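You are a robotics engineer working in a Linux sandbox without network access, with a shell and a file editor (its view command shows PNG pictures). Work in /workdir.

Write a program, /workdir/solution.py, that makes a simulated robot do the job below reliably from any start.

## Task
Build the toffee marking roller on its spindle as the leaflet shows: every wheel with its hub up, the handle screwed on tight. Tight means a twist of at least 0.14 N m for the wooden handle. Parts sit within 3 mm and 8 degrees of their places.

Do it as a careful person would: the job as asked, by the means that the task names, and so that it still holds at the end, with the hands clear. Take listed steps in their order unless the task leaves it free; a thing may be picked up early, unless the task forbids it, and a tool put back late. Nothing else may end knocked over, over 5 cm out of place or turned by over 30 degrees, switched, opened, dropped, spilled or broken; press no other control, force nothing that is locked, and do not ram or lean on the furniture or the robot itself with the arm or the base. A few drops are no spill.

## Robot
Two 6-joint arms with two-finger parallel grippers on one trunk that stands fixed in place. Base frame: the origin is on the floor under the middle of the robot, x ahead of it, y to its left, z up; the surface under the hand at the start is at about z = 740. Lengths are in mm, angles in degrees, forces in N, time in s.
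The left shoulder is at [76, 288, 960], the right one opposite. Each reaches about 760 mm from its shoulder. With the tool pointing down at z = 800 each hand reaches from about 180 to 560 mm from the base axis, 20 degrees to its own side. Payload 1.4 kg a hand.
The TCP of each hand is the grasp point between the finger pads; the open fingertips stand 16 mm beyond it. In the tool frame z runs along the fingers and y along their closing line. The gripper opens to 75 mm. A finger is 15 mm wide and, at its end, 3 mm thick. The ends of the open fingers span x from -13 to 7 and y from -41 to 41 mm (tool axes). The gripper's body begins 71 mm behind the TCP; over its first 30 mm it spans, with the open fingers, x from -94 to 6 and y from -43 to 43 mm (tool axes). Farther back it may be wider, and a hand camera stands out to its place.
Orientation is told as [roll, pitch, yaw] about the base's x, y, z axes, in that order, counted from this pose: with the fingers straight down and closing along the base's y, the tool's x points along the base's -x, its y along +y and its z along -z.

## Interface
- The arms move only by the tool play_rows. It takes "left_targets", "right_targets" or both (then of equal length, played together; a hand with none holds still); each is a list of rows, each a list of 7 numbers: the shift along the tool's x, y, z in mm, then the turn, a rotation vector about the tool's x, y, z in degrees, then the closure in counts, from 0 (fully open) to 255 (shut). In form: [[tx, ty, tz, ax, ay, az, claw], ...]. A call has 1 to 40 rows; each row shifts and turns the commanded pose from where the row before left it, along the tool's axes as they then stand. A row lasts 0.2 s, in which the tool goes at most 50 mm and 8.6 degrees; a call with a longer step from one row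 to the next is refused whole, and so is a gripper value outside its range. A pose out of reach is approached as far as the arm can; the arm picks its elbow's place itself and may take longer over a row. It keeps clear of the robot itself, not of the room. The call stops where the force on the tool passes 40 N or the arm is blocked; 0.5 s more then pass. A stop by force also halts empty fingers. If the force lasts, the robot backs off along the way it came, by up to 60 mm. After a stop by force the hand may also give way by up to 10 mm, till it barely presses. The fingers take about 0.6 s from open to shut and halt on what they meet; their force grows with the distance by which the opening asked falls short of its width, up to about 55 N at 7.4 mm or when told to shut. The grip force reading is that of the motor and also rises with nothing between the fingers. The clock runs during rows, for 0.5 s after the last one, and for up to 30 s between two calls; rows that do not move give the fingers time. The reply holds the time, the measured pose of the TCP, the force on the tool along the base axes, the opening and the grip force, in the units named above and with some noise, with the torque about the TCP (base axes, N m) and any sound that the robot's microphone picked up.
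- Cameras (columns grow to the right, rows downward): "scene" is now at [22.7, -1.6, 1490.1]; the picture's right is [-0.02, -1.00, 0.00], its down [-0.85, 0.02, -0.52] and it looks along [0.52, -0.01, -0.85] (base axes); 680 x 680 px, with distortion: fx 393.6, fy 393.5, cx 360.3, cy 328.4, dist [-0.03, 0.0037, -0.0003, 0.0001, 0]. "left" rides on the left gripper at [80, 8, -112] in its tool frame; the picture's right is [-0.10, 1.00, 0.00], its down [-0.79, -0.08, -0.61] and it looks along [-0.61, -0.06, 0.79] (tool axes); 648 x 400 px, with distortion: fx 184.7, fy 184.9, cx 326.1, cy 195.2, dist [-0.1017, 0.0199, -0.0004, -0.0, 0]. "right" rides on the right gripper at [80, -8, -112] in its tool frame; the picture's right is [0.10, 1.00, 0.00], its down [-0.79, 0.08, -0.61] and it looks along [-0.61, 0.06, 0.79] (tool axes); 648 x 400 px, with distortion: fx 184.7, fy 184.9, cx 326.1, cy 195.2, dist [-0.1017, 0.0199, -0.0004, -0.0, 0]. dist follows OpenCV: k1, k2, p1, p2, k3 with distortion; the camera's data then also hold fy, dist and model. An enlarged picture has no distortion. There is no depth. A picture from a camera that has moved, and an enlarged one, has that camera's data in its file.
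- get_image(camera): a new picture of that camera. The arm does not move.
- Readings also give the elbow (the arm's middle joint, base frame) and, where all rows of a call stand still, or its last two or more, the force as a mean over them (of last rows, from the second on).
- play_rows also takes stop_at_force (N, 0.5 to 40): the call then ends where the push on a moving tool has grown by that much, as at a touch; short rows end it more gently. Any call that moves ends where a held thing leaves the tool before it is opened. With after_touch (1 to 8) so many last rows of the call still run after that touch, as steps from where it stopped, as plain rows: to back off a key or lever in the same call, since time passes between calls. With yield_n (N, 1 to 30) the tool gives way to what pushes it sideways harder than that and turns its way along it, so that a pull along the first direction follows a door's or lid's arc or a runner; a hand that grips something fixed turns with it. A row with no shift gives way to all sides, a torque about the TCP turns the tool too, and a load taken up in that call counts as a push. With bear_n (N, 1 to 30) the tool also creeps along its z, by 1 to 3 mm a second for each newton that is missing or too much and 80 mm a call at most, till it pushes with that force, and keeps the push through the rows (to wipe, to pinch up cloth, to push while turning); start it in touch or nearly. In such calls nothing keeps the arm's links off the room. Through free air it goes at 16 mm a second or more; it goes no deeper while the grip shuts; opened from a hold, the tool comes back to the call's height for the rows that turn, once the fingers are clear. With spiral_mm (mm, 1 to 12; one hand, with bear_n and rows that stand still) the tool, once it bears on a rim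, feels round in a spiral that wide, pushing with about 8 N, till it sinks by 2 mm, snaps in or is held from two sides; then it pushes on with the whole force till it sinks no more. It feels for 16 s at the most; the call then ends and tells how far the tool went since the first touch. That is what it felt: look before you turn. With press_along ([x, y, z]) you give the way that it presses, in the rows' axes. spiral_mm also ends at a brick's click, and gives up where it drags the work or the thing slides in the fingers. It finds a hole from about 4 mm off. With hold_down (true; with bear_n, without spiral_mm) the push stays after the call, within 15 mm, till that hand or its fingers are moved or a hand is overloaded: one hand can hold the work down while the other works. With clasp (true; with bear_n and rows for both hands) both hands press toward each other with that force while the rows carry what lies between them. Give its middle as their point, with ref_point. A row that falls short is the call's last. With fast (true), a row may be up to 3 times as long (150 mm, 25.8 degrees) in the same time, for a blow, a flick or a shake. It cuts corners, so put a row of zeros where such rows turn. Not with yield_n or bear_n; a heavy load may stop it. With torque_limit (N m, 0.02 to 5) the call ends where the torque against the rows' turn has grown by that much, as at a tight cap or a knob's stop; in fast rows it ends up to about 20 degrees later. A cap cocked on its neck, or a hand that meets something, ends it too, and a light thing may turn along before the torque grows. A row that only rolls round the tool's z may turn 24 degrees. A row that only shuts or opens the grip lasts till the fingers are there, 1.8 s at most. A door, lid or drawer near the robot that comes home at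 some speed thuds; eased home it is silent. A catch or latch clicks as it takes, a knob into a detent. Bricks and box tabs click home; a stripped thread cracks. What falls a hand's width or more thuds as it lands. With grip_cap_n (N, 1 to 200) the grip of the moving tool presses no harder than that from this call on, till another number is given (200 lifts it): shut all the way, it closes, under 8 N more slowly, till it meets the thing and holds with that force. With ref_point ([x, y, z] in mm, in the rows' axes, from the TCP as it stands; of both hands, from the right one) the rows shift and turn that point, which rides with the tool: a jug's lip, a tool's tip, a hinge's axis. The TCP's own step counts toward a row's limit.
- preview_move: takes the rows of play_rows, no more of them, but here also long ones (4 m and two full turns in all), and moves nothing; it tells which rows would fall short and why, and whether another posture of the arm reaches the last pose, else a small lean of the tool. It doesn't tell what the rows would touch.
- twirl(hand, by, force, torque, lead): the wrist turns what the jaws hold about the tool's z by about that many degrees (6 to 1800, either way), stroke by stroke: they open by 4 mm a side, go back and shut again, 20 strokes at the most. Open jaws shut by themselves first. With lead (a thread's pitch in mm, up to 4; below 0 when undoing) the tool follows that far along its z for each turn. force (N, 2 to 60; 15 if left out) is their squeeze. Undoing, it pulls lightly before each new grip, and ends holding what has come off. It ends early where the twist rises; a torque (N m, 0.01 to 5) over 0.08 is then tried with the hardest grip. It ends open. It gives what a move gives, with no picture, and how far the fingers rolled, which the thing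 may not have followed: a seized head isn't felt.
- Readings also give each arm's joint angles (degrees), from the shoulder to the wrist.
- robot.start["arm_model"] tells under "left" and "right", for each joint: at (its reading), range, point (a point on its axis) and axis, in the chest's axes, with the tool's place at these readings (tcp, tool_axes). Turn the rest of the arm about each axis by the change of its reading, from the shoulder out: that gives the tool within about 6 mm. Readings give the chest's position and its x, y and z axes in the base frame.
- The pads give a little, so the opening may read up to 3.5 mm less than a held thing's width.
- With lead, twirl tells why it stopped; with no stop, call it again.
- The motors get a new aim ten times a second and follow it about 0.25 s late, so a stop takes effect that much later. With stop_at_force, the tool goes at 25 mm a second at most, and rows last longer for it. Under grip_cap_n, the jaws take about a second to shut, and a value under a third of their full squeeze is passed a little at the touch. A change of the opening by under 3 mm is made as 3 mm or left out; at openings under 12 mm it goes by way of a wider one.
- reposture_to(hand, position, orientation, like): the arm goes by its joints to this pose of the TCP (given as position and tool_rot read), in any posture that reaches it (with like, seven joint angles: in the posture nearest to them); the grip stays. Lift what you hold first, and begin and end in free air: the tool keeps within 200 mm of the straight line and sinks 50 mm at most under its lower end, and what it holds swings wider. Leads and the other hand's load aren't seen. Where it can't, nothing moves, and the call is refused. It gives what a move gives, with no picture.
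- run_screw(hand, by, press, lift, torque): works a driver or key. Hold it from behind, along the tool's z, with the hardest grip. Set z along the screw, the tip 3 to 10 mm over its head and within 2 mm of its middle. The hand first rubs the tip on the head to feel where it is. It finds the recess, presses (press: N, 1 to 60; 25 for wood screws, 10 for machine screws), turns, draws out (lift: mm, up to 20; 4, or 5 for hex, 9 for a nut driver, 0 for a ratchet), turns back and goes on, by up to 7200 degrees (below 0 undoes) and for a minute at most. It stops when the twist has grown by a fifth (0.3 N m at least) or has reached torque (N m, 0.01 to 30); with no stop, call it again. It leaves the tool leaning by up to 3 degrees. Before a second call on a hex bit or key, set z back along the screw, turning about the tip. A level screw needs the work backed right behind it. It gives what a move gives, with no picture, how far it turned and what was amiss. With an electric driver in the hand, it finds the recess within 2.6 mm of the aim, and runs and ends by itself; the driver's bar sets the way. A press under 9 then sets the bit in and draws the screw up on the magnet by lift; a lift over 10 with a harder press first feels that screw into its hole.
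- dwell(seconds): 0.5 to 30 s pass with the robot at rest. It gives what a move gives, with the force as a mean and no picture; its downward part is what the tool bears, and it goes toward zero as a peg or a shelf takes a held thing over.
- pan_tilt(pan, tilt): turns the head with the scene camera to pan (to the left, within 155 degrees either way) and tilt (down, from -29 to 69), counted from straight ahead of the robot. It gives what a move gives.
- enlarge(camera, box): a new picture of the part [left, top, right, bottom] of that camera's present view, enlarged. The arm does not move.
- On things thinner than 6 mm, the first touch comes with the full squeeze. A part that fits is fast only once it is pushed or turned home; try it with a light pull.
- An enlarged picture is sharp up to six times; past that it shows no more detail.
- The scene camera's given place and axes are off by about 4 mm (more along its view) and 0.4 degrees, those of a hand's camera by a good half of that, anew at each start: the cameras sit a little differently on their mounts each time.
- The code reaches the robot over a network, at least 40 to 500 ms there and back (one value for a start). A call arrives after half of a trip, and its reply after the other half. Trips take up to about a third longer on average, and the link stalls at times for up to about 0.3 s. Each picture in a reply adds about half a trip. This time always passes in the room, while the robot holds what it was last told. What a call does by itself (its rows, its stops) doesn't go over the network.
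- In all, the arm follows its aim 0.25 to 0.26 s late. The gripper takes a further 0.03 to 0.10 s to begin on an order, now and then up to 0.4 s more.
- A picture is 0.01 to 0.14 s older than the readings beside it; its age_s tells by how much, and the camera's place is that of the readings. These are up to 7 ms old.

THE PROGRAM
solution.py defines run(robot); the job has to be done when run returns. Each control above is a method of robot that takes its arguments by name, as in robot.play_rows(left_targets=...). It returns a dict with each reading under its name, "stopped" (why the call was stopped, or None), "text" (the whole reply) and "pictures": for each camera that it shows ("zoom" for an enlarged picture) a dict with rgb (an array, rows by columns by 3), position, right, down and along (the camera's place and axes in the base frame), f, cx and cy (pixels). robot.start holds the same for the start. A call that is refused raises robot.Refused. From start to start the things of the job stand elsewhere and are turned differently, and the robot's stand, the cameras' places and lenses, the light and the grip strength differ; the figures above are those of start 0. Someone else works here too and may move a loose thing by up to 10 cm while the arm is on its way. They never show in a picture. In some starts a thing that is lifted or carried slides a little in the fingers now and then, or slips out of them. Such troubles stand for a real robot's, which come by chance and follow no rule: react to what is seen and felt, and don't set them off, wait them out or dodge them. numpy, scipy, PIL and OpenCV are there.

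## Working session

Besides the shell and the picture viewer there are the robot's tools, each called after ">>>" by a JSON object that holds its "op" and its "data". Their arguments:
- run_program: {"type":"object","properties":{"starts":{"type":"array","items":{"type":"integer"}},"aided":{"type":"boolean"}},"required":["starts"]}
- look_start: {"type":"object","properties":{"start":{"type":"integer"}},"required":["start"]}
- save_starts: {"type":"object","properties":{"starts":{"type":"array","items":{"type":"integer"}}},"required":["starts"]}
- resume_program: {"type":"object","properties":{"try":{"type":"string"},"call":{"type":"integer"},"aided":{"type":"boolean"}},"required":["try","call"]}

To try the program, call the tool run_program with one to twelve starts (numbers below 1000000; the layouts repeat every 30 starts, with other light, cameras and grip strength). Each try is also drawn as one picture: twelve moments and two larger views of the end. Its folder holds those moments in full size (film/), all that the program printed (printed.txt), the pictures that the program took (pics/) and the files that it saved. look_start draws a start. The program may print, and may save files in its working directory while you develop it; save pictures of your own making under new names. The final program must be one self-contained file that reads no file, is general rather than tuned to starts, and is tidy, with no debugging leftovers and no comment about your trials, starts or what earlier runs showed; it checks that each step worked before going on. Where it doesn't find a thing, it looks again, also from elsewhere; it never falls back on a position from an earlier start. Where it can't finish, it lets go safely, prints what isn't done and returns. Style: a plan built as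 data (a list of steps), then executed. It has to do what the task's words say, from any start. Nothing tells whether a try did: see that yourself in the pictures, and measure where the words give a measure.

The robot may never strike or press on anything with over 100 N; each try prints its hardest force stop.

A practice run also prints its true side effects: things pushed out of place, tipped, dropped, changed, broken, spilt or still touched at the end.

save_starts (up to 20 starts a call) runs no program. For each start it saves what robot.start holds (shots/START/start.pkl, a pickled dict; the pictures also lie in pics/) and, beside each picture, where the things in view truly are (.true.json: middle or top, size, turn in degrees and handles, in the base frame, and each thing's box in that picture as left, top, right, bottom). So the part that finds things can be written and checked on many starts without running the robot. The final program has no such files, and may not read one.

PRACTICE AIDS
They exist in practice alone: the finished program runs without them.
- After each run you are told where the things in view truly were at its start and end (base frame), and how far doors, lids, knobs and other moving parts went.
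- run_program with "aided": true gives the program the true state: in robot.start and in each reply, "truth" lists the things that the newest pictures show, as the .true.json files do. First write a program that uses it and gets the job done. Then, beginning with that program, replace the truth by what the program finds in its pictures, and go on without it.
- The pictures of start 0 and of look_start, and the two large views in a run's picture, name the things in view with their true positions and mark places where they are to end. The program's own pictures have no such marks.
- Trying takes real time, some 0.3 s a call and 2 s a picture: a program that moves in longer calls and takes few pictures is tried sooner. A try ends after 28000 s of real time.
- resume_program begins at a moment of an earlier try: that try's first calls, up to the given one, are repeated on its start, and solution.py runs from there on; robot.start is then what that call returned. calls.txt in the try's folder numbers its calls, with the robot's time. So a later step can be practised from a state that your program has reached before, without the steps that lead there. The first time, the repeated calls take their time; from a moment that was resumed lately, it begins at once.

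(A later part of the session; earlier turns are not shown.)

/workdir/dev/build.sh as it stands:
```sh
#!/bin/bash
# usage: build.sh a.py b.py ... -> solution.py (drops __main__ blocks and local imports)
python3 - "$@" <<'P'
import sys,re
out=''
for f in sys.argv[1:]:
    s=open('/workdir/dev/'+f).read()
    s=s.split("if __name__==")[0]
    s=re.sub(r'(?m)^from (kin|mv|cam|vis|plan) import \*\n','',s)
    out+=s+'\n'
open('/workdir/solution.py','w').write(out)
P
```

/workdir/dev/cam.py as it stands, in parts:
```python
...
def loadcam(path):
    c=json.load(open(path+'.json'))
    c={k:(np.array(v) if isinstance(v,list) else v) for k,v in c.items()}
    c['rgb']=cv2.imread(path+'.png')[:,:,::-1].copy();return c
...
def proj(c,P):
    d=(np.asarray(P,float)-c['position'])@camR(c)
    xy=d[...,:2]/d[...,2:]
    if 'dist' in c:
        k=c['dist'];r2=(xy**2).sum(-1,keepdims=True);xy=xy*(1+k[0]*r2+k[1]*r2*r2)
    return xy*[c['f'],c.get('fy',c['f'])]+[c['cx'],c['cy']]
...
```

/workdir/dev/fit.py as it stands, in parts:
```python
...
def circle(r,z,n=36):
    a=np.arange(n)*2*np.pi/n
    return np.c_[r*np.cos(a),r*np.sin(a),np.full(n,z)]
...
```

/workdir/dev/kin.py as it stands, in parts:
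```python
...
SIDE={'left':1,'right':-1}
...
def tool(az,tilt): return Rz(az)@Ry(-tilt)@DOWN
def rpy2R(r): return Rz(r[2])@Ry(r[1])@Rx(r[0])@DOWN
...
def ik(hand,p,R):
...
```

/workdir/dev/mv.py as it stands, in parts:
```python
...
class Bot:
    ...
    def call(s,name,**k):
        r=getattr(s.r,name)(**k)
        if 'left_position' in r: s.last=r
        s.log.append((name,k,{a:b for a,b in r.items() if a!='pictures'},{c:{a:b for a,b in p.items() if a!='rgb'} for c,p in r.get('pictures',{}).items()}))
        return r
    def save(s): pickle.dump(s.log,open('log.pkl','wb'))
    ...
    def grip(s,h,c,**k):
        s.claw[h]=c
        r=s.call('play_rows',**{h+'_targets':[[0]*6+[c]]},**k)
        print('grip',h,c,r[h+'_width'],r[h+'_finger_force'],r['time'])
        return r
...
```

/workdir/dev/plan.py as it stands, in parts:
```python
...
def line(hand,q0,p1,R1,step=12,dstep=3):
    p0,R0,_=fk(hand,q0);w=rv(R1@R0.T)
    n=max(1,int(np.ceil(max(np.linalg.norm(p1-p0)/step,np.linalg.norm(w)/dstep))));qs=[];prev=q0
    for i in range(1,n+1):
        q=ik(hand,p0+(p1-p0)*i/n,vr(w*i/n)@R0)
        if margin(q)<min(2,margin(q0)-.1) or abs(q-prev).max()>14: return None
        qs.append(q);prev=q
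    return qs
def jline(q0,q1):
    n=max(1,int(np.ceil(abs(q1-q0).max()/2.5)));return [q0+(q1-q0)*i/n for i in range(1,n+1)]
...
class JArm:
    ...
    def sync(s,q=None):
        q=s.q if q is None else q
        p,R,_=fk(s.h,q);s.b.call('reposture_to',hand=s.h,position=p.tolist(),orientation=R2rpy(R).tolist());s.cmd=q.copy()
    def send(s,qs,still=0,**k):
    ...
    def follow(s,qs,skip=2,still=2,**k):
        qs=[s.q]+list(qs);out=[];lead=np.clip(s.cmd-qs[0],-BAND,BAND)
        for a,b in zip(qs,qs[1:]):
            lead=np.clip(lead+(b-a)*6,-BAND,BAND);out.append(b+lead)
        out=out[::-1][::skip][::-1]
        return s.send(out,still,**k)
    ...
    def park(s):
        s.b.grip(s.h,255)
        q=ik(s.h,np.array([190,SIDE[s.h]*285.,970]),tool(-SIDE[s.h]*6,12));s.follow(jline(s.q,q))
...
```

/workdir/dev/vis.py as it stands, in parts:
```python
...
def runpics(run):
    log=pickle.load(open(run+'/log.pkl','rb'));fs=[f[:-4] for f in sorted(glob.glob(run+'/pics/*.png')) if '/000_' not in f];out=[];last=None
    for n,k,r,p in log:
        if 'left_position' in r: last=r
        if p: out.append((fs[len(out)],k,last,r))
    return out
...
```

```bash
cd /workdir/dev; cat > e5.py <<'E'
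def run(robot):
    b=Bot(robot);A={h:JArm(b,h) for h in SIDE}
    for h,a in A.items():
        a.sync();a.park()
    for h,a in A.items():
        q=ik(h,np.array([300,SIDE[h]*260.,900]),tool(-SIDE[h]*15,0));a.follow(jline(a.q,q))
        for c in (0,130,255):
            b.grip(h,c)
            b.call('enlarge',camera=h,box=[246,130,406,230])
        b.grip(h,0)
        b.call('get_image',camera=h)
    b.save()
E
sed -i 's/(kin|mv|cam|vis|plan)/(kin|mv|cam|vis|plan|fit)/' build.sh; ./build.sh kin.py mv.py cam.py plan.py e5.py
```

```text
(no output)
```

>>> {"op": "run_program", "data": {"starts": [0,1,2,5], "aided": true}}

```text
start 0: the program ran to its end; ended at 27 s after 24 calls; force stops 0; side effects: none; picture: runs/009_start0/film.png
truly, at the start (base frame, mm): brass marking wheel middle [404.0, 76.0, 747.0], turned -44.0 degrees; long red spacer middle [369.0, -265.0, 753.0], turned -95.0 degrees; brass marking wheel middle [341.0, 189.0, 747.0], turned 127.0 degrees; short blue spacer middle [625.0, -231.0, 747.0], turned -19.0 degrees; brass marking wheel middle [516.0, -238.0, 747.0], turned -44.0 degrees; short blue spacer middle [527.0, 52.0, 747.0], turned -118.0 degrees; brass marking wheel middle [565.0, 231.0, 747.0], turned 149.0 degrees; long red spacer middle [440.0, -137.0, 753.0], turned -33.0 degrees; brass marking wheel middle [624.0, 86.0, 747.0], turned 55.0 degrees; steel collar middle [699.0, -186.0, 745.0], turned -147.0 degrees; wooden handle middle [351.0, -159.0, 752.0], turned 133.0 degrees; roller spindle middle [530.0, -50.0, 881.0], turned -90.0 degrees
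truly, at the end (base frame, mm): brass marking wheel middle [404.0, 76.0, 747.0], turned -44.0 degrees; long red spacer middle [369.0, -265.0, 753.0], turned -95.0 degrees; brass marking wheel middle [341.0, 189.0, 747.0], turned 127.0 degrees; short blue spacer middle [625.0, -231.0, 747.0], turned -19.0 degrees; brass marking wheel middle [516.0, -238.0, 747.0], turned -44.0 degrees; short blue spacer middle [527.0, 52.0, 747.0], turned -118.0 degrees; brass marking wheel middle [565.0, 231.0, 747.0], turned 149.0 degrees; long red spacer middle [440.0, -137.0, 753.0], turned -33.0 degrees; brass marking wheel middle [624.0, 86.0, 747.0], turned 55.0 degrees; steel collar middle [699.0, -186.0, 745.0], turned -147.0 degrees; wooden handle middle [351.0, -159.0, 752.0], turned 133.0 degrees; roller spindle middle [530.0, -50.0, 881.0], turned -90.0 degrees
grip left 255 0.0 36.6 2.0
grip right 255 0.0 41.8 7.0
grip left 0 75.0 0.1 14.8
grip left 130 37.0 0.1 16.0
grip left 255 0.0 42.1 17.1
grip left 0 74.6 0.0 18.5
grip right 0 74.9 0.1 22.7
grip right 130 36.8 0.1 23.8
grip right 255 0.0 42.5 25.0
grip right 0 75.0 0.1 26.5

start 1: the program ran to its end; ended at 26 s after 24 calls; force stops 0; side effects: none; picture: runs/009_start1/film.png
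truly, at the start (base frame, mm): brass marking wheel middle [344.0, -163.0, 747.0], turned 127.0 degrees; long red spacer middle [511.0, -250.0, 753.0], turned -136.0 degrees; brass marking wheel middle [444.0, -154.0, 747.0], turned -138.0 degrees; short blue spacer middle [679.0, -297.0, 747.0], turned -149.0 degrees; brass marking wheel middle [555.0, 132.0, 747.0], turned -131.0 degrees; short blue spacer middle [365.0, -268.0, 747.0], turned -108.0 degrees; brass marking wheel middle [452.0, 34.0, 747.0], turned 57.0 degrees; long red spacer middle [464.0, -333.0, 753.0], turned -137.0 degrees; brass marking wheel middle [472.0, 324.0, 747.0], turned 118.0 degrees; steel collar middle [441.0, -282.0, 745.0], turned -4.0 degrees; wooden handle middle [607.0, -78.0, 752.0], turned -101.0 degrees; roller spindle middle [530.0, -50.0, 881.0], turned -90.0 degrees
truly, at the end (base frame, mm): brass marking wheel middle [344.0, -163.0, 747.0], turned 127.0 degrees; long red spacer middle [511.0, -250.0, 753.0], turned -136.0 degrees; brass marking wheel middle [444.0, -154.0, 747.0], turned -138.0 degrees; short blue spacer middle [679.0, -297.0, 747.0], turned -149.0 degrees; brass marking wheel middle [555.0, 132.0, 747.0], turned -131.0 degrees; short blue spacer middle [365.0, -268.0, 747.0], turned -108.0 degrees; brass marking wheel middle [452.0, 34.0, 747.0], turned 57.0 degrees; long red spacer middle [464.0, -333.0, 753.0], turned -137.0 degrees; brass marking wheel middle [472.0, 324.0, 747.0], turned 118.0 degrees; steel collar middle [441.0, -282.0, 745.0], turned -4.0 degrees; wooden handle middle [607.0, -78.0, 752.0], turned -101.0 degrees; roller spindle middle [530.0, -50.0, 881.0], turned -90.0 degrees
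grip left 255 0.0 39.9 2.1
grip right 255 0.0 40.2 7.6
grip left 0 75.0 0.1 15.1
grip left 130 37.0 0.2 16.1
grip left 255 0.0 40.0 17.1
grip left 0 74.5 0.1 18.4
grip right 0 75.0 0.1 22.4
grip right 130 37.0 0.0 23.6
grip right 255 0.0 39.6 25.1
grip right 0 74.5 0.1 26.3

start 2: the program ran to its end; ended at 29 s after 24 calls; force stops 0; side effects: none; picture: runs/009_start2/film.png
truly, at the start (base frame, mm): brass marking wheel middle [492.0, 322.0, 747.0], turned 85.0 degrees; long red spacer middle [490.0, 33.0, 753.0], turned 40.0 degrees; brass marking wheel middle [370.0, -20.0, 747.0], turned -138.0 degrees; short blue spacer middle [681.0, -58.0, 747.0], turned 1.0 degrees; brass marking wheel middle [608.0, -121.0, 747.0], turned 171.0 degrees; short blue spacer middle [428.0, -110.0, 747.0], turned 68.0 degrees; brass marking wheel middle [598.0, 40.0, 747.0], turned 0.0 degrees; long red spacer middle [421.0, -392.0, 753.0], turned -126.0 degrees; brass marking wheel middle [423.0, 212.0, 747.0], turned -147.0 degrees; steel collar middle [371.0, -252.0, 745.0], turned -103.0 degrees; wooden handle middle [516.0, -176.0, 752.0], turned -100.0 degrees; roller spindle middle [530.0, -50.0, 881.0], turned -90.0 degrees
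truly, at the end (base frame, mm): brass marking wheel middle [492.0, 322.0, 747.0], turned 85.0 degrees; long red spacer middle [490.0, 33.0, 753.0], turned 40.0 degrees; brass marking wheel middle [370.0, -20.0, 747.0], turned -138.0 degrees; short blue spacer middle [681.0, -58.0, 747.0], turned 1.0 degrees; brass marking wheel middle [608.0, -121.0, 747.0], turned 171.0 degrees; short blue spacer middle [428.0, -110.0, 747.0], turned 68.0 degrees; brass marking wheel middle [598.0, 40.0, 747.0], turned 0.0 degrees; long red spacer middle [421.0, -392.0, 753.0], turned -126.0 degrees; brass marking wheel middle [423.0, 212.0, 747.0], turned -147.0 degrees; steel collar middle [371.0, -252.0, 745.0], turned -103.0 degrees; wooden handle middle [516.0, -176.0, 752.0], turned -100.0 degrees; roller spindle middle [530.0, -50.0, 881.0], turned -90.0 degrees
grip left 255 0.0 40.0 2.6
grip right 255 0.0 39.4 7.7
grip left 0 74.9 0.1 15.5
grip left 130 36.7 0.0 16.8
grip left 255 0.0 40.2 18.1
grip left 0 74.9 0.1 19.8
grip right 0 75.1 0.2 24.1
grip right 130 37.1 0.0 25.4
grip right 255 0.0 40.3 26.7
grip right 0 74.9 0.0 28.2

start 5: the program ran to its end; ended at 27 s after 24 calls; force stops 0; side effects: none; picture: runs/009_start5/film.png
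truly, at the start (base frame, mm): brass marking wheel middle [440.0, 264.0, 747.0], turned -28.0 degrees; long red spacer middle [373.0, -125.0, 753.0], turned 27.0 degrees; brass marking wheel middle [288.0, 210.0, 747.0], turned -42.0 degrees; short blue spacer middle [547.0, -32.0, 747.0], turned -40.0 degrees; brass marking wheel middle [574.0, -150.0, 747.0], turned 115.0 degrees; short blue spacer middle [288.0, -325.0, 747.0], turned -81.0 degrees; brass marking wheel middle [465.0, -108.0, 747.0], turned -36.0 degrees; long red spacer middle [247.0, -72.0, 753.0], turned 90.0 degrees; brass marking wheel middle [431.0, 149.0, 747.0], turned 139.0 degrees; steel collar middle [343.0, 37.0, 745.0], turned -55.0 degrees; wooden handle middle [266.0, 40.0, 752.0], turned 71.0 degrees; roller spindle middle [430.0, 0.0, 881.0], turned -90.0 degrees
truly, at the end (base frame, mm): brass marking wheel middle [440.0, 264.0, 747.0], turned -28.0 degrees; long red spacer middle [373.0, -125.0, 753.0], turned 27.0 degrees; brass marking wheel middle [288.0, 210.0, 747.0], turned -42.0 degrees; short blue spacer middle [547.0, -32.0, 747.0], turned -40.0 degrees; brass marking wheel middle [574.0, -150.0, 747.0], turned 115.0 degrees; short blue spacer middle [288.0, -325.0, 747.0], turned -81.0 degrees; brass marking wheel middle [465.0, -108.0, 747.0], turned -36.0 degrees; long red spacer middle [247.0, -72.0, 753.0], turned 90.0 degrees; brass marking wheel middle [431.0, 149.0, 747.0], turned 139.0 degrees; steel collar middle [343.0, 37.0, 745.0], turned -55.0 degrees; wooden handle middle [266.0, 40.0, 752.0], turned 71.0 degrees; roller spindle middle [430.0, 0.0, 881.0], turned -90.0 degrees; marking roller leaflet middle [713.0, 128.0, 873.0], turned -83.0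 degrees
grip left 255 0.0 39.9 2.5
grip right 255 0.0 35.8 7.2
grip left 0 74.9 0.1 15.4
grip left 130 37.0 0.2 16.5
grip left 255 0.0 40.0 17.6
grip left 0 74.9 0.1 19.1
grip right 0 75.0 0.0 23.1
grip right 130 37.0 0.1 24.4
grip right 255 0.0 40.2 25.5
grip right 0 74.3 0.1 26.8
```

```bash
cd /workdir; ls runs/009_start0/pics; cat > dev/mont.py <<'E'
import cv2,numpy as np,sys
def montage(ims,cols,out,size=None):
    ims=[cv2.imread(i) if isinstance(i,str) else i for i in ims]
    w,h=size or (max(i.shape[1] for i in ims),max(i.shape[0] for i in ims))
    rows=(len(ims)+cols-1)//cols;M=np.zeros((rows*h,cols*w,3),np.uint8)
    for k,i in enumerate(ims):
        s=min(w/i.shape[1],h/i.shape[0])
        if size and s!=1: i=cv2.resize(i,None,fx=s,fy=s,interpolation=cv2.INTER_AREA)[:h,:w]
        M[k//cols*h:k//cols*h+i.shape[0],k%cols*w:k%cols*w+i.shape[1]]=i
    cv2.imwrite(out,M)
if __name__=='__main__':
    a=sys.argv[1:];size=None
    if 'x' in a[0] and a[0][0].isdigit(): size=tuple(map(int,a.pop(0).split('x')))
    montage(a[1:],int(a[0]),'/workdir/pics/m.png',size)
E
python3 dev/mont.py 2 $(ls runs/009_start0/pics/*zoom.png | head -6)
```

```text
000_left.json
000_left.png
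000_right.json
000_right.png
000_scene.json
000_scene.png
011_zoom.json
011_zoom.png
013_zoom.json
013_zoom.png
015_zoom.json
015_zoom.png
018_left.json
018_left.png
021_zoom.json
021_zoom.png
024_zoom.json
024_zoom.png
026_zoom.json
026_zoom.png
028_right.json
028_right.png
```

View /workdir/pics/m.png

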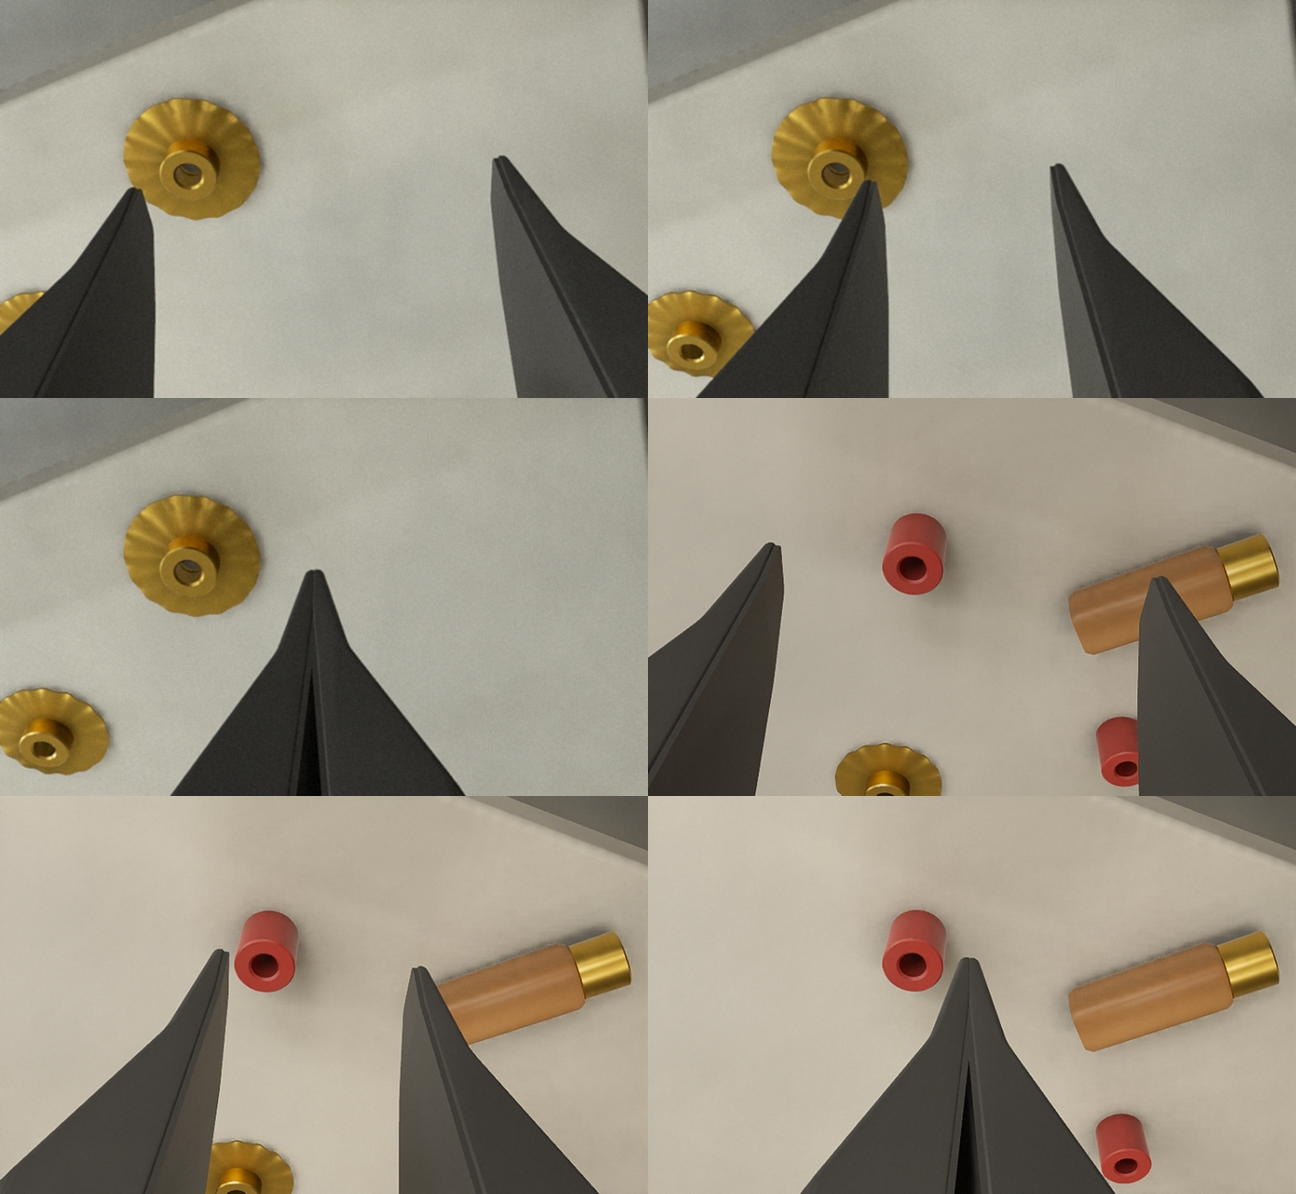

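```bash
cd /workdir/dev; cat e2.py e3.py; head -c 5000 ../runs/005_start0/printed.txt; echo ......; head -c 5000 ../runs/006_start0/printed.txt
```

```text
from mv import *
def run(robot):
    b=Bot(robot);a=Arm(b,'right')
    b.call('pan_tilt',pan=-10,tilt=50)
    p=np.array([470,-170,1000.]);R=tool(25,45)
    a.repost(p,R);q0=a.qc();print('q0',q0)
    for i in range(4):
        print('settle',a.q-q0,b.pose('right')[0]-p,b.last['time']);b.call('dwell',seconds=1)
    for j in range(6):
        amp=2.5 if j<3 else 5
        seq=np.r_[np.arange(1,6),np.arange(4,-6,-1),np.arange(-4,1)]*amp/5
        out=[]
        for d in seq:
            q=q0.copy();q[j]+=d;a.goq([q]);out.append(a.q[j]-q0[j])
        print('J',j,seq);print('   ',np.array(out), 'others',a.q-q0)
    for amp,rep in ((1,1),(1,2),(1.5,2),(1,1)):
      for dq in (0,0.3,0.6):
        A=np.array([1.5,2,2,3,3,3])*amp
        qs=[]
        for k in range(10):
            qs+=[q0+dq+A*(1-k/10)*(-1)**k]*rep
        a.goq(qs+[q0+dq],step=50,dstep=8.5)
        print('dither',amp,rep,dq,a.q-q0,b.pose('right')[0]-p,b.last['right_ft_force'],b.last['time'])
    for R in (Rz(60)@Rx(-60)@Ry(-90)@DOWN,Rz(40)@Rx(30)@Ry(-90)@DOWN):
        print(ik('right',np.array([400,-100,1100.]),R))
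        a.repost([400,-100,1100],R);print(b.pose('right'))
        cam=b.call('get_image',camera='scene')['pictures']['scene']
        c=px(cam,np.array([400,-100,1100])+R@[0,0,-70])
        b.call('enlarge',camera='scene',box=[int(c[0]-100),int(c[1]-100),int(c[0]+100),int(c[1]+100)])
    b.save()
def run(robot):
    b,A,room,T=setup(robot)
    rng=np.random.default_rng(1)
    for h,a in A.items():
        b.grip(h,0)
        n=0
        while n<16:
            p=np.r_[room.S+[rng.uniform(-220,20),SIDE[h]*rng.uniform(40,300)],rng.uniform(820,1000)]
            d=room.S-p[:2];az=math.degrees(math.atan2(d[1],d[0]))+rng.uniform(-40,40)
            R=tool(az,rng.choice([0,20,30,45]));q=ik(h,p,R)
            if margin(q)<6 or a.gap(q)<25: continue
            if a.goto(p,R):
                n+=1;print(h,q,a.q-q,b.pose(h)[0]-p,b.last['time'])
                b.call('get_image',camera=h)
        a.goto([190,SIDE[h]*285.,970],tool(-SIDE[h]*6,12))
    b.save()
time: 1.8
left_position: [244.5, 121.9, 1030.8]
left_tool_rot: [-0.9, -0.4, -0.9]
left_ft_force: [0.5, -0.1, -0.3]
left_ft_torque: [0.0, 0.03, -0.01]
left_width: 75.0
left_finger_force: 0.1
left_joint angles: [37.8, 4.2, 0.0, 88.6, 86.4, 89.5, 36.9]
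left_elbow: [90.9, 275.8, 1223.0]
right_position: [398.2, -303.6, 883.3]
right_tool_rot: [-0.6, -0.6, 0.7]
right_ft_force: [-0.2, -0.6, -0.8]
right_ft_torque: [-0.01, -0.02, 0.01]
right_width: 75.0
right_finger_force: 0.1
right_joint angles: [-0.2, 26.5, 0.0, 93.8, 59.0, 90.6, -0.9]
right_elbow: [198.0, -300.0, 1195.9]
chest position: [-0.0, -0.1, 960.0]
chest axes: [[1.0, 0.0, 0.0], [0.0, 1.0, 0.0], [0.0, 0.0, 1.0]]
head pan, tilt: [60.1, 30.0] []
[]
time: 4.5
left_position: [244.5, 121.9, 1030.8]
left_tool_rot: [-0.9, -0.4, -0.9]
left_ft_force: [1.2, -0.1, -0.2]
left_ft_torque: [0.02, 0.01, 0.01]
left_width: 75.0
left_finger_force: 0.0
left_joint angles: [37.8, 4.2, 0.0, 88.6, 86.4, 89.5, 36.9]
left_elbow: [90.9, 275.8, 1223.0]
right_position: [398.2, -303.6, 883.3]
right_tool_rot: [-0.6, -0.6, 0.7]
right_ft_force: [0.5, -1.1, -0.9]
right_ft_torque: [-0.01, 0.0, 0.01]
right_width: 75.0
right_finger_force: 0.0
right_joint angles: [-0.2, 26.5, 0.0, 93.8, 59.0, 90.6, -0.9]
right_elbow: [198.0, -300.0, 1195.9]
chest position: [-0.0, -0.1, 960.0]
chest axes: [[1.0, 0.0, 0.0], [0.0, 1.0, 0.0], [0.0, 0.0, 1.0]]
head pan, tilt: [-60.0, 44.9] []
[]
{'stopped': None, 'text': 'right hand would fall short: row 2 (row 2: joint 4 at its end (1 is at the shoulder); short by 372.0 mm and 0.0 degrees; no clear posture reaches the last pose from here)', 'right hand would fall short': 'row 2 (row 2: joint 4 at its end (1 is at the shoulder); short by 372.0 mm and 0.0 degrees; no clear posture reaches the last pose from here)', 'truth': [{'name': 'brass marking wheel', 'centre': [404.0, 76.0, 747.0], 'size': [58.0, 55.0, 14.0], 'yaw': -44.0, 'tilt': 0, 'foot_top_z': [740.0, 754.0]}, {'name': 'long red spacer', 'centre': [369.0, -265.0, 753.0], 'size': [24.0, 23.0, 26.0], 'yaw': -95.0, 'tilt':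 0, 'foot_top_z': [740.0, 766.0]}, {'name': 'brass marking wheel', 'centre': [341.0, 189.0, 747.0], 'size': [58.0, 55.0, 14.0], 'yaw': 127.0, 'tilt': 0, 'foot_top_z': [740.0, 754.0]}, {'name': 'short blue spacer', 'centre': [625.0, -231.0, 747.0], 'size': [24.0, 23.0, 14.0], 'yaw': -19.0, 'tilt': 0, 'foot_top_z': [740.0, 754.0]}, {'name': 'brass marking wheel', 'centre': [516.0, -238.0, 747.0], 'size': [58.0, 55.0, 14.0], 'yaw': -44.0, 'tilt': 0, 'foot_top_z': [740.0, 754.0]}, {'name': 'short blue spacer', 'centre': [527.0, 52.0, 747.0], 'size': [24.0, 23.0, 14.0], 'yaw': -118.0, 'tilt': 0, 'foot_top_z': [740.0, 754.0]}, {'name': 'brass marking wheel', 'centre': [565.0, 231.0, 747.0], 'size': [58.0, 55.0, 14.0], 'yaw': 149.0, 'tilt': 0, 'foot_top_z': [740.0, 754.0]}, {'name': 'long red spacer', 'centre': [440.0, -137.0, 753.0], 'size': [24.0, 23.0, 26.0], 'yaw': -33.0, 'tilt': 0, 'foot_top_z': [740.0, 766.0]}, {'name': 'brass marking wheel', 'centre': [624.0, 86.0, 747.0], 'size': [58.0, 55.0, 14.0], 'yaw': 55.0, 'tilt': 0, 'foot_top_z': [740.0, 754.0]}, {'name': 'steel collar', 'centre': [699.0, -186.0, 745.0], 'size': [32.0, 30.0, 11.0], 'yaw': -147.0, 'tilt': 0, 'foot_top_z': [740.0, 751.0]}, {'name': 'wooden handle', 'centre': [351.0, -159.0, 752.0], 'size': [24.0, 24.0, 82.0], 'yaw': 133.0, 'tilt': 90, 'foot_top_z': [740.0, 764.0]}, {'name': 'roller spindle', 'centre': [530.0, -50.0, 881.0], 'size': [32.0, 32.0, 258.0], 'yaw': -90.0, 'tilt': 0, 'foot_top_z': [752.0, 1010.0]}], 'pictures': {}}
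go right [ 430 -170  950] err [-3.9  2.7 -7.1] [-0.3  3.   1.8] None F [4.0, 1.4, 0.8] 8.8 []
time: 8.8
left_position: [244.5, 121.9, 1030.8]
left_tool_rot: [-0.9, -0.4, -0.9]
left_ft_force: [-0.4, -0.4, 0.2]
left_ft_torque: [-0.01, 0.0, -0.02]
left_width: 75.0
left_finger_force: 0.1
left_joint angles: [37.8, 4.2, 0.0, 88.6, 86.4, 89.5, 36.9]
left_elbow: [90.9, 275.8, 1223.0]
right_position: [426.1, -167.3, 942.9]
right_tool_rot: [-0.4, -42.0, 2.1]
right_ft_force: [4.0, 1.4, 0.8]
right_ft_torque: [-0.02, 0.08, 0.1]
right_width: 75.0
right_finger_force: 0.1
right_joint angles: [24.5, 1.4, 0.0, 118.7, 20.2, 105.1, 17.0]
right_elbow: [84.1, -289.1, 1224.0]
right joints allow a turn about the tool's z of: [100.0, -140.0]
chest position: [-0.0, -0.1, 960.0]
chest axes: [[1.0, 0.0, 0.0], [0.0, 1.0, 0.0], [0.0, 0.0, 1.0]]
head pan, tilt: [0.0, 49.9]
go left [420 130 950] err [-12.    3.2  -8.3] [1.7 3.6 2. ] None F [-4.8, -0.9, -0.6] 12.6 []
go left [400   0 950] err [-4.1  1.9 10.3] [-1.7 -2.6 -2.6] None F [-4.2, 2.7, -1.5] 14.3 []
[317.  199.8]
shift right [1. 0. 0.] got [0.2 0.1 0.1] [ 0.1 -0.1  0.1] None F [2.8, 0.7, 1.8] 15.8 p [ 429.5 -167.4  944.8]
shift right [1. 0. 0.] got [ 0.2 -0.4  0. ] [ 0.   0.  -0.1] None F [2.7, 1.3, 0.6] 16.6 p [ 429.7 -167.8  944.8]
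shift right [1. 0. 0.] got [ 0.4 -0.6  0. ] [-0.  -0.  -0.1] None F [2.0, 0.3, 0.3] 17.4 p [ 430.1 -168.4  944.8]
shift right [1. 0. 0.] got ......
q0 [ 15.7   4.6 104.1  26.7  83.5  -6.6]
settle [ 0.3 -0.2 -1.8  2.5  1.2  1.3] [-1.7 -1.5  7.5] 2.2
settle [ 0.3 -0.2 -1.1  1.2  1.1  0.8] [-0.2 -0.8  5.7] 3.8
settle [ 0.3 -0.2 -1.1  1.2  1.1  0.8] [-0.3 -0.8  5.5] 5.5
settle [ 0.3 -0.2 -1.   1.2  1.1  0.8] [-0.4 -0.9  5.2] 7.1
J 0 [ 0.5  1.   1.5  2.   2.5  2.   1.5  1.   0.5  0.  -0.5 -1.  -1.5 -2.  -2.5 -2.  -1.5 -1.  -0.5  0. ]
    [ 0.4  0.7  1.2  1.8  2.3  2.1  1.9  1.5  0.9  0.5 -0.  -0.6 -0.9 -1.5 -1.9 -1.8 -1.6 -1.2 -0.7 -0.5] others [-0.5 -0.2 -0.6  0.9  0.7  0.5]
J 1 [ 0.5  1.   1.5  2.   2.5  2.   1.5  1.   0.5  0.  -0.5 -1.  -1.5 -2.  -2.5 -2.  -1.5 -1.  -0.5  0. ]
    [-0.2 -0.1 -0.1  0.5  1.1  1.1  1.1  1.1  1.1  1.1  1.   0.5  0.1 -0.4 -0.9 -0.9 -0.9 -0.9 -0.9 -0.8] others [-0.1 -0.8 -0.2  0.5  0.6  0.5]
J 2 [ 0.5  1.   1.5  2.   2.5  2.   1.5  1.   0.5  0.  -0.5 -1.  -1.5 -2.  -2.5 -2.  -1.5 -1.  -0.5  0. ]
    [-0.2  0.   0.7  1.4  1.9  1.9  1.9  1.9  1.9  1.8  1.3  0.2  0.2 -0.8 -1.3 -1.3 -1.2 -1.2 -1.2 -0.6] others [-0.  -0.8 -0.6  0.5  0.6  0.4]
J 3 [ 1.  2.  3.  4.  5.  4.  3.  2.  1.  0. -1. -2. -3. -4. -5. -4. -3. -2. -1.  0.]
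    [ 0.5  0.8  1.9  3.   3.9  4.2  4.1  3.8  2.7  1.6  0.9  0.  -0.9 -2.4 -3.2 -3.2 -3.2 -2.9 -2.2 -1.1] others [-0.1 -0.7 -0.4 -1.1  0.5  0.4]
J 4 [ 1.  2.  3.  4.  5.  4.  3.  2.  1.  0. -1. -2. -3. -4. -5. -4. -3. -2. -1.  0.]
    [ 0.6  0.8  1.4  2.7  3.5  3.5  3.3  2.9  2.4  1.1  0.3 -0.8 -1.8 -3.1 -3.5 -3.6 -3.5 -3.4 -2.6 -1.7] others [-0.1 -0.6 -0.3 -0.6 -1.7  0.4]
J 5 [ 1.  2.  3.  4.  5.  4.  3.  2.  1.  0. -1. -2. -3. -4. -5. -4. -3. -2. -1.  0.]
    [ 0.4  0.8  2.   3.   3.9  4.   4.   3.2  2.   0.9  0.1 -0.8 -2.1 -2.8 -4.2 -4.3 -4.1 -3.2 -2.  -1.1] others [-0.1 -0.6 -0.2 -0.5 -0.8 -1.1]
dither 1 1 0 [ 0.1 -0.2  0.3  0.   0.2 -0. ] [-1.5 -1.1 -0.5] [-1.5, 0.1, -1.3] 110.3
dither 1 1 0.3 [0.2 0.4 0.3 0.7 0.2 0.3] [-3.7 -0.3 -7.1] [0.8, 0.6, -0.2] 114.3
dither 1 1 0.6 [0.6 0.6 0.9 1.  0.5 0.5] [ -7.2   0.8 -12.3] [0.9, 0.1, -0.8] 118.3
dither 1 2 0 [-0.   0.1  0.2  0.5 -0.1 -0. ] [-2.2 -0.8 -2.8] [2.3, 2.3, 1.2] 124.1
dither 1 2 0.3 [0.4 0.2 0.6 0.4 0.3 0.2] [-4.5  1.  -7. ] [0.8, 1.2, -0.2] 130.1
dither 1 2 0.6 [0.5 0.8 1.1 0.8 0.4 0.2] [ -7.3   0.2 -14.6] [2.6, 1.1, 0.4] 136.1
dither 1.5 2 0 [-0.2  0.1  0.2  0.4 -0.1 -0.3] [-1.6 -2.2 -3. ] [0.6, 0.1, 0.0] 142.9
dither 1.5 2 0.3 [ 0.1  0.2  0.   1.   0.1 -0.1] [-3.5 -0.7 -3.9] [-0.4, -0.5, -0.1] 149.7
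dither 1.5 2 0.6 [0.5 0.9 0.3 0.9 0.5 0.1] [ -4.5   0.4 -10.5] [3.4, 0.4, 1.8] 156.5
dither 1 1 0 [-0.   0.4  0.2  0.4  0.  -0.4] [-1.6 -1.3 -4.9] [2.1, 0.6, 0.5] 160.3
dither 1 1 0.3 [ 0.4  0.4  0.8  0.7  0.4 -0. ] [-5.4 -0.2 -9.3] [1.2, 0.0, -0.1] 164.3
dither 1 1 0.6 [0.5 0.6 0.8 0.7 0.4 0.1] [ -5.9   0.6 -11.2] [-0.9, -0.4, -0.7] 168.3
[ 18.5 -21.3 144.5 -33.2  48.5 -60. ]
(array([ 407.6, -106.1, 1085.9]), array([[ 0.7, -0.5,  0.5],
       [-0.5,  0.3,  0.8],
       [-0.6, -0.8, -0.1]]))
[ 18.6 -21.8 141.  -29.2  68.6  30. ]
(array([ 399.3,  -99.5, 1084.5]), array([[-0.3, -0.6,  0.7],
       [ 0.3,  0.7,  0.7],
       [-0.9,  0.4, -0. ]]))
```

```bash
cd /workdir/dev; cat > t1.py <<'E'
from vis import *
np.set_printoptions(precision=2)
def tipfind(c,p,R,sgn,h):
    G=np.array([3,sgn*(h+1.3),16.]);W=lambda X:proj(c,p+R@X)
    u=W(G);up=W(G+[.8,0,.6])-u;k=np.linalg.norm(up);up/=k
    g=cv2.GaussianBlur(c['rgb'].max(2).astype(np.float32),(0,0),1.)
    Y,X=np.mgrid[:g.shape[0],:g.shape[1]];D=np.dstack([X,Y])-u
    near=np.linalg.norm(D,axis=2)<14*k
    lo,hi=np.percentile(g[near],[3,70]);m=((g<(lo+hi)/2)&near).astype(np.uint8)
    n,lab,st,_=cv2.connectedComponentsWithStats(m);m=lab==1+st[1:,4].argmax()
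    a=D[m]@up;top=np.sort(a)[-4];s=a>top-.8*k
    cen=D[m][s].mean(0);cen+=up*(top-cen@up)
    return u+cen,cen/k,k
for st in (0,1,2,5):
    run=f'/workdir/runs/009_start{st}'
    for f,k,r,_ in runpics(run):
        if 'zoom' not in f: continue
        h=k['camera'];c=loadcam(f);p=np.array(r[h+'_position']);R=rpy2R(r[h+'_tool_rot']);w=r[h+'_width']
        print(st,h,w,R.T@(c['position']-p),R.T@c['along'],[tipfind(c,p,R,s,w/2)[1] for s in(-1,1)],c['f'])
E
python3 t1.py
```

```text
0 left 75.0 [  78.74    7.25 -112.89] [-0.61 -0.06  0.79] [array([-2.  ,  0.45]), array([-2.84,  0.51])] 714.7
0 left 37.0 [  78.74    7.25 -112.89] [-0.61 -0.06  0.79] [array([-4.99, -8.47]), array([-2.53,  0.54])] 714.7
0 left 0.0 [  78.74    7.25 -112.89] [-0.61 -0.06  0.79] [array([-1.14,  0.44]), array([-3.72,  0.66])] 714.7
0 right 74.9 [  80.5    -7.46 -113.12] [-0.61  0.06  0.79] [array([-2.8 , -3.17]), array([ 1.57, -2.89])] 714.7
0 right 36.8 [  80.57   -7.32 -113.23] [-0.61  0.06  0.79] [array([-1.84, -3.11]), array([ 0.76, -2.93])] 714.7
0 right 0.0 [  80.57   -7.52 -113.12] [-0.61  0.06  0.79] [array([ 0.64, -3.02]), array([-1.95, -3.24])] 714.7
1 left 75.0 [  80.05    7.84 -112.87] [-0.61 -0.06  0.79] [array([-1.8 , -1.95]), array([ 0.15, -2.28])] 714.7
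1 left 37.0 [  80.04    7.98 -112.77] [-0.61 -0.06  0.79] [array([-1.48, -2.08]), array([-0.2 , -2.21])] 714.7
1 left 0.0 [  79.95    7.82 -112.91] [-0.61 -0.06  0.79] [array([ 0.47, -2.3 ]), array([-2.11, -2.08])] 714.7
1 right 75.0 [  77.96   -7.88 -113.17] [-0.61  0.06  0.79] [array([-2.37,  0.34]), array([-0.26, -3.99])] 714.7
1 right 37.0 [  78.11   -8.05 -113.07] [-0.61  0.06  0.79] [array([-2.09,  0.09]), array([-0.81,  0.01])] 714.7
1 right 0.0 [  78.12   -7.86 -112.91] [-0.61  0.06  0.79] [array([0.02, 0.12]), array([-2.55, -0.12])] 714.7
2 left 74.9 [  80.59    7.95 -113.11] [-0.61 -0.06  0.79] [array([-1.32, -1.85]), array([ 0.43, -2.01])] 714.7
2 left 36.7 [  80.39    7.95 -113.25] [-0.61 -0.06  0.79] [array([-1.22, -1.88]), array([ 0.1 , -1.91])] 714.7
2 left 0.0 [  80.51    8.02 -113.15] [-0.61 -0.06  0.79] [array([ 0.82, -2.15]), array([-1.77, -1.93])] 714.7
2 right 75.1 [  77.82   -7.84 -113.47] [-0.61  0.06  0.79] [array([-5.72, -1.63]), array([-3.31, -1.71])] 714.7
2 right 37.1 [  77.86   -7.93 -113.44] [-0.61  0.06  0.79] [array([-5.35, -1.75]), array([-3.8 , -1.87])] 714.7
2 right 0.0 [  77.58   -7.77 -113.51] [-0.61  0.06  0.79] [array([-5.02, -5.49]), array([-7.86, -5.91])] 714.7
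5 left 74.9 [  78.48    7.81 -112.94] [-0.61 -0.06  0.79] [array([-2.45, -0.95]), array([-0.09, -1.5 ])] 714.7
5 left 37.0 [  78.48    7.81 -112.94] [-0.61 -0.06  0.79] [array([-1.92, -1.06]), array([-0.59, -1.31])] 714.7
5 left 0.0 [  78.5     7.91 -112.94] [-0.61 -0.06  0.79] [array([ 0.18, -1.46]), array([-2.41, -1.24])] 714.7
5 right 75.0 [  80.79   -7.96 -113.41] [-0.61  0.06  0.79] [array([ 0.97, -4.33]), array([ 4.34, -3.62])] 714.7
5 right 37.0 [  80.89   -8.13 -113.3 ] [-0.61  0.06  0.79] [array([ 1.5 , -4.12]), array([ 3.48, -3.77])] 714.7
5 right 0.0 [  80.99   -8.13 -113.37] [-0.61  0.06  0.79] [array([ 3.81, -3.96]), array([ 1.23, -4.18])] 714.7
```

```bash
cd /workdir/dev; cat > e6.py <<'E'
def run(robot):
    b=Bot(robot);a=JArm(b,'right')
    q0=ik('right',np.array([470,-170,1000.]),tool(25,45));a.sync(q0)
    b.call('dwell',seconds=2)
    out={}
    for j in range(6):
        base=a.q.copy();a.send([base],1);L=[]
        st=.07 if j==0 else .12
        for d in np.r_[np.arange(1,26),np.arange(24,-26,-1)]*st:
            q=base.copy();q[j]+=d;a.send([q],0);L.append((d,*(a.q-base),b.last['time']))
        out[j]=np.array(L)
    pickle.dump(out,open('ramp.pkl','wb'))
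E
./build.sh kin.py mv.py cam.py plan.py e6.py
```

```text
(no output)
```

>>> {"op": "run_program", "data": {"starts": [0,5], "aided": true}}

```text
start 0: the program ran to its end; ended at 372 s after 458 calls; force stops 0; side effects: none; picture: runs/010_start0/film.png
truly, at the start (base frame, mm): brass marking wheel middle [404.0, 76.0, 747.0], turned -44.0 degrees; long red spacer middle [369.0, -265.0, 753.0], turned -95.0 degrees; brass marking wheel middle [341.0, 189.0, 747.0], turned 127.0 degrees; short blue spacer middle [625.0, -231.0, 747.0], turned -19.0 degrees; brass marking wheel middle [516.0, -238.0, 747.0], turned -44.0 degrees; short blue spacer middle [527.0, 52.0, 747.0], turned -118.0 degrees; brass marking wheel middle [565.0, 231.0, 747.0], turned 149.0 degrees; long red spacer middle [440.0, -137.0, 753.0], turned -33.0 degrees; brass marking wheel middle [624.0, 86.0, 747.0], turned 55.0 degrees; steel collar middle [699.0, -186.0, 745.0], turned -147.0 degrees; wooden handle middle [351.0, -159.0, 752.0], turned 133.0 degrees; roller spindle middle [530.0, -50.0, 881.0], turned -90.0 degrees
truly, at the end (base frame, mm): brass marking wheel middle [404.0, 76.0, 747.0], turned -44.0 degrees; long red spacer middle [369.0, -265.0, 753.0], turned -95.0 degrees; brass marking wheel middle [341.0, 189.0, 747.0], turned 127.0 degrees; short blue spacer middle [625.0, -231.0, 747.0], turned -19.0 degrees; brass marking wheel middle [516.0, -238.0, 747.0], turned -44.0 degrees; short blue spacer middle [527.0, 52.0, 747.0], turned -118.0 degrees; brass marking wheel middle [565.0, 231.0, 747.0], turned 149.0 degrees; long red spacer middle [440.0, -137.0, 753.0], turned -33.0 degrees; brass marking wheel middle [624.0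, 86.0, 747.0], turned 55.0 degrees; steel collar middle [699.0, -186.0, 745.0], turned -147.0 degrees; wooden handle middle [351.0, -159.0, 752.0], turned 133.0 degrees; roller spindle middle [530.0, -50.0, 881.0], turned -90.0 degrees

start 5: the program ran to its end; ended at 363 s after 458 calls; force stops 0; side effects: none; picture: runs/010_start5/film.png
truly, at the start (base frame, mm): brass marking wheel middle [440.0, 264.0, 747.0], turned -28.0 degrees; long red spacer middle [373.0, -125.0, 753.0], turned 27.0 degrees; brass marking wheel middle [288.0, 210.0, 747.0], turned -42.0 degrees; short blue spacer middle [547.0, -32.0, 747.0], turned -40.0 degrees; brass marking wheel middle [574.0, -150.0, 747.0], turned 115.0 degrees; short blue spacer middle [288.0, -325.0, 747.0], turned -81.0 degrees; brass marking wheel middle [465.0, -108.0, 747.0], turned -36.0 degrees; long red spacer middle [247.0, -72.0, 753.0], turned 90.0 degrees; brass marking wheel middle [431.0, 149.0, 747.0], turned 139.0 degrees; steel collar middle [343.0, 37.0, 745.0], turned -55.0 degrees; wooden handle middle [266.0, 40.0, 752.0], turned 71.0 degrees; roller spindle middle [430.0, 0.0, 881.0], turned -90.0 degrees
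truly, at the end (base frame, mm): brass marking wheel middle [440.0, 264.0, 747.0], turned -28.0 degrees; long red spacer middle [373.0, -125.0, 753.0], turned 27.0 degrees; brass marking wheel middle [288.0, 210.0, 747.0], turned -42.0 degrees; short blue spacer middle [547.0, -32.0, 747.0], turned -40.0 degrees; brass marking wheel middle [574.0, -150.0, 747.0], turned 115.0 degrees; short blue spacer middle [288.0, -325.0, 747.0], turned -81.0 degrees; brass marking wheel middle [465.0, -108.0, 747.0], turned -36.0 degrees; long red spacer middle [247.0, -72.0, 753.0], turned 90.0 degrees; brass marking wheel middle [431.0, 149.0, 747.0], turned 139.0 degrees; steel collar middle [343.0, 37.0, 745.0], turned -55.0 degrees; wooden handle middle [266.0, 40.0, 752.0], turned 71.0 degrees; roller spindle middle [430.0, 0.0, 881.0], turned -90.0 degrees; marking roller leaflet middle [713.0, 128.0, 873.0], turned -83.0 degrees
```

```bash
cd /workdir; python3 - <<'E'
import pickle,numpy as np
try:
    import matplotlib;matplotlib.use('Agg');import matplotlib.pyplot as plt
except Exception as e: print(e);plt=None
import cv2
M=np.full((800,1200,3),255,np.uint8)
for k,st in enumerate((0,5)):
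    o=pickle.load(open(f'runs/010_start{st}/ramp.pkl','rb'))
    for j in range(6):
        L=o[j];s=60 if j else 100;c=np.array([j%3*400+200,j//3*400+200])
        P=(np.c_[L[:,0],-L[:,1+j]]*s+c).astype(np.int32)
        cv2.line(M,tuple(map(int,c+[-190,190])),tuple(map(int,c+[190,-190])),(200,200,200))
        cv2.polylines(M,[P],False,[(255,0,0),(0,0,255)][k])
        for p in P: cv2.circle(M,tuple(map(int,p)),2,[(255,0,0),(0,0,255)][k],-1)
cv2.imwrite('pics/m.png',M)
E
```

```text
No module named 'matplotlib'
```

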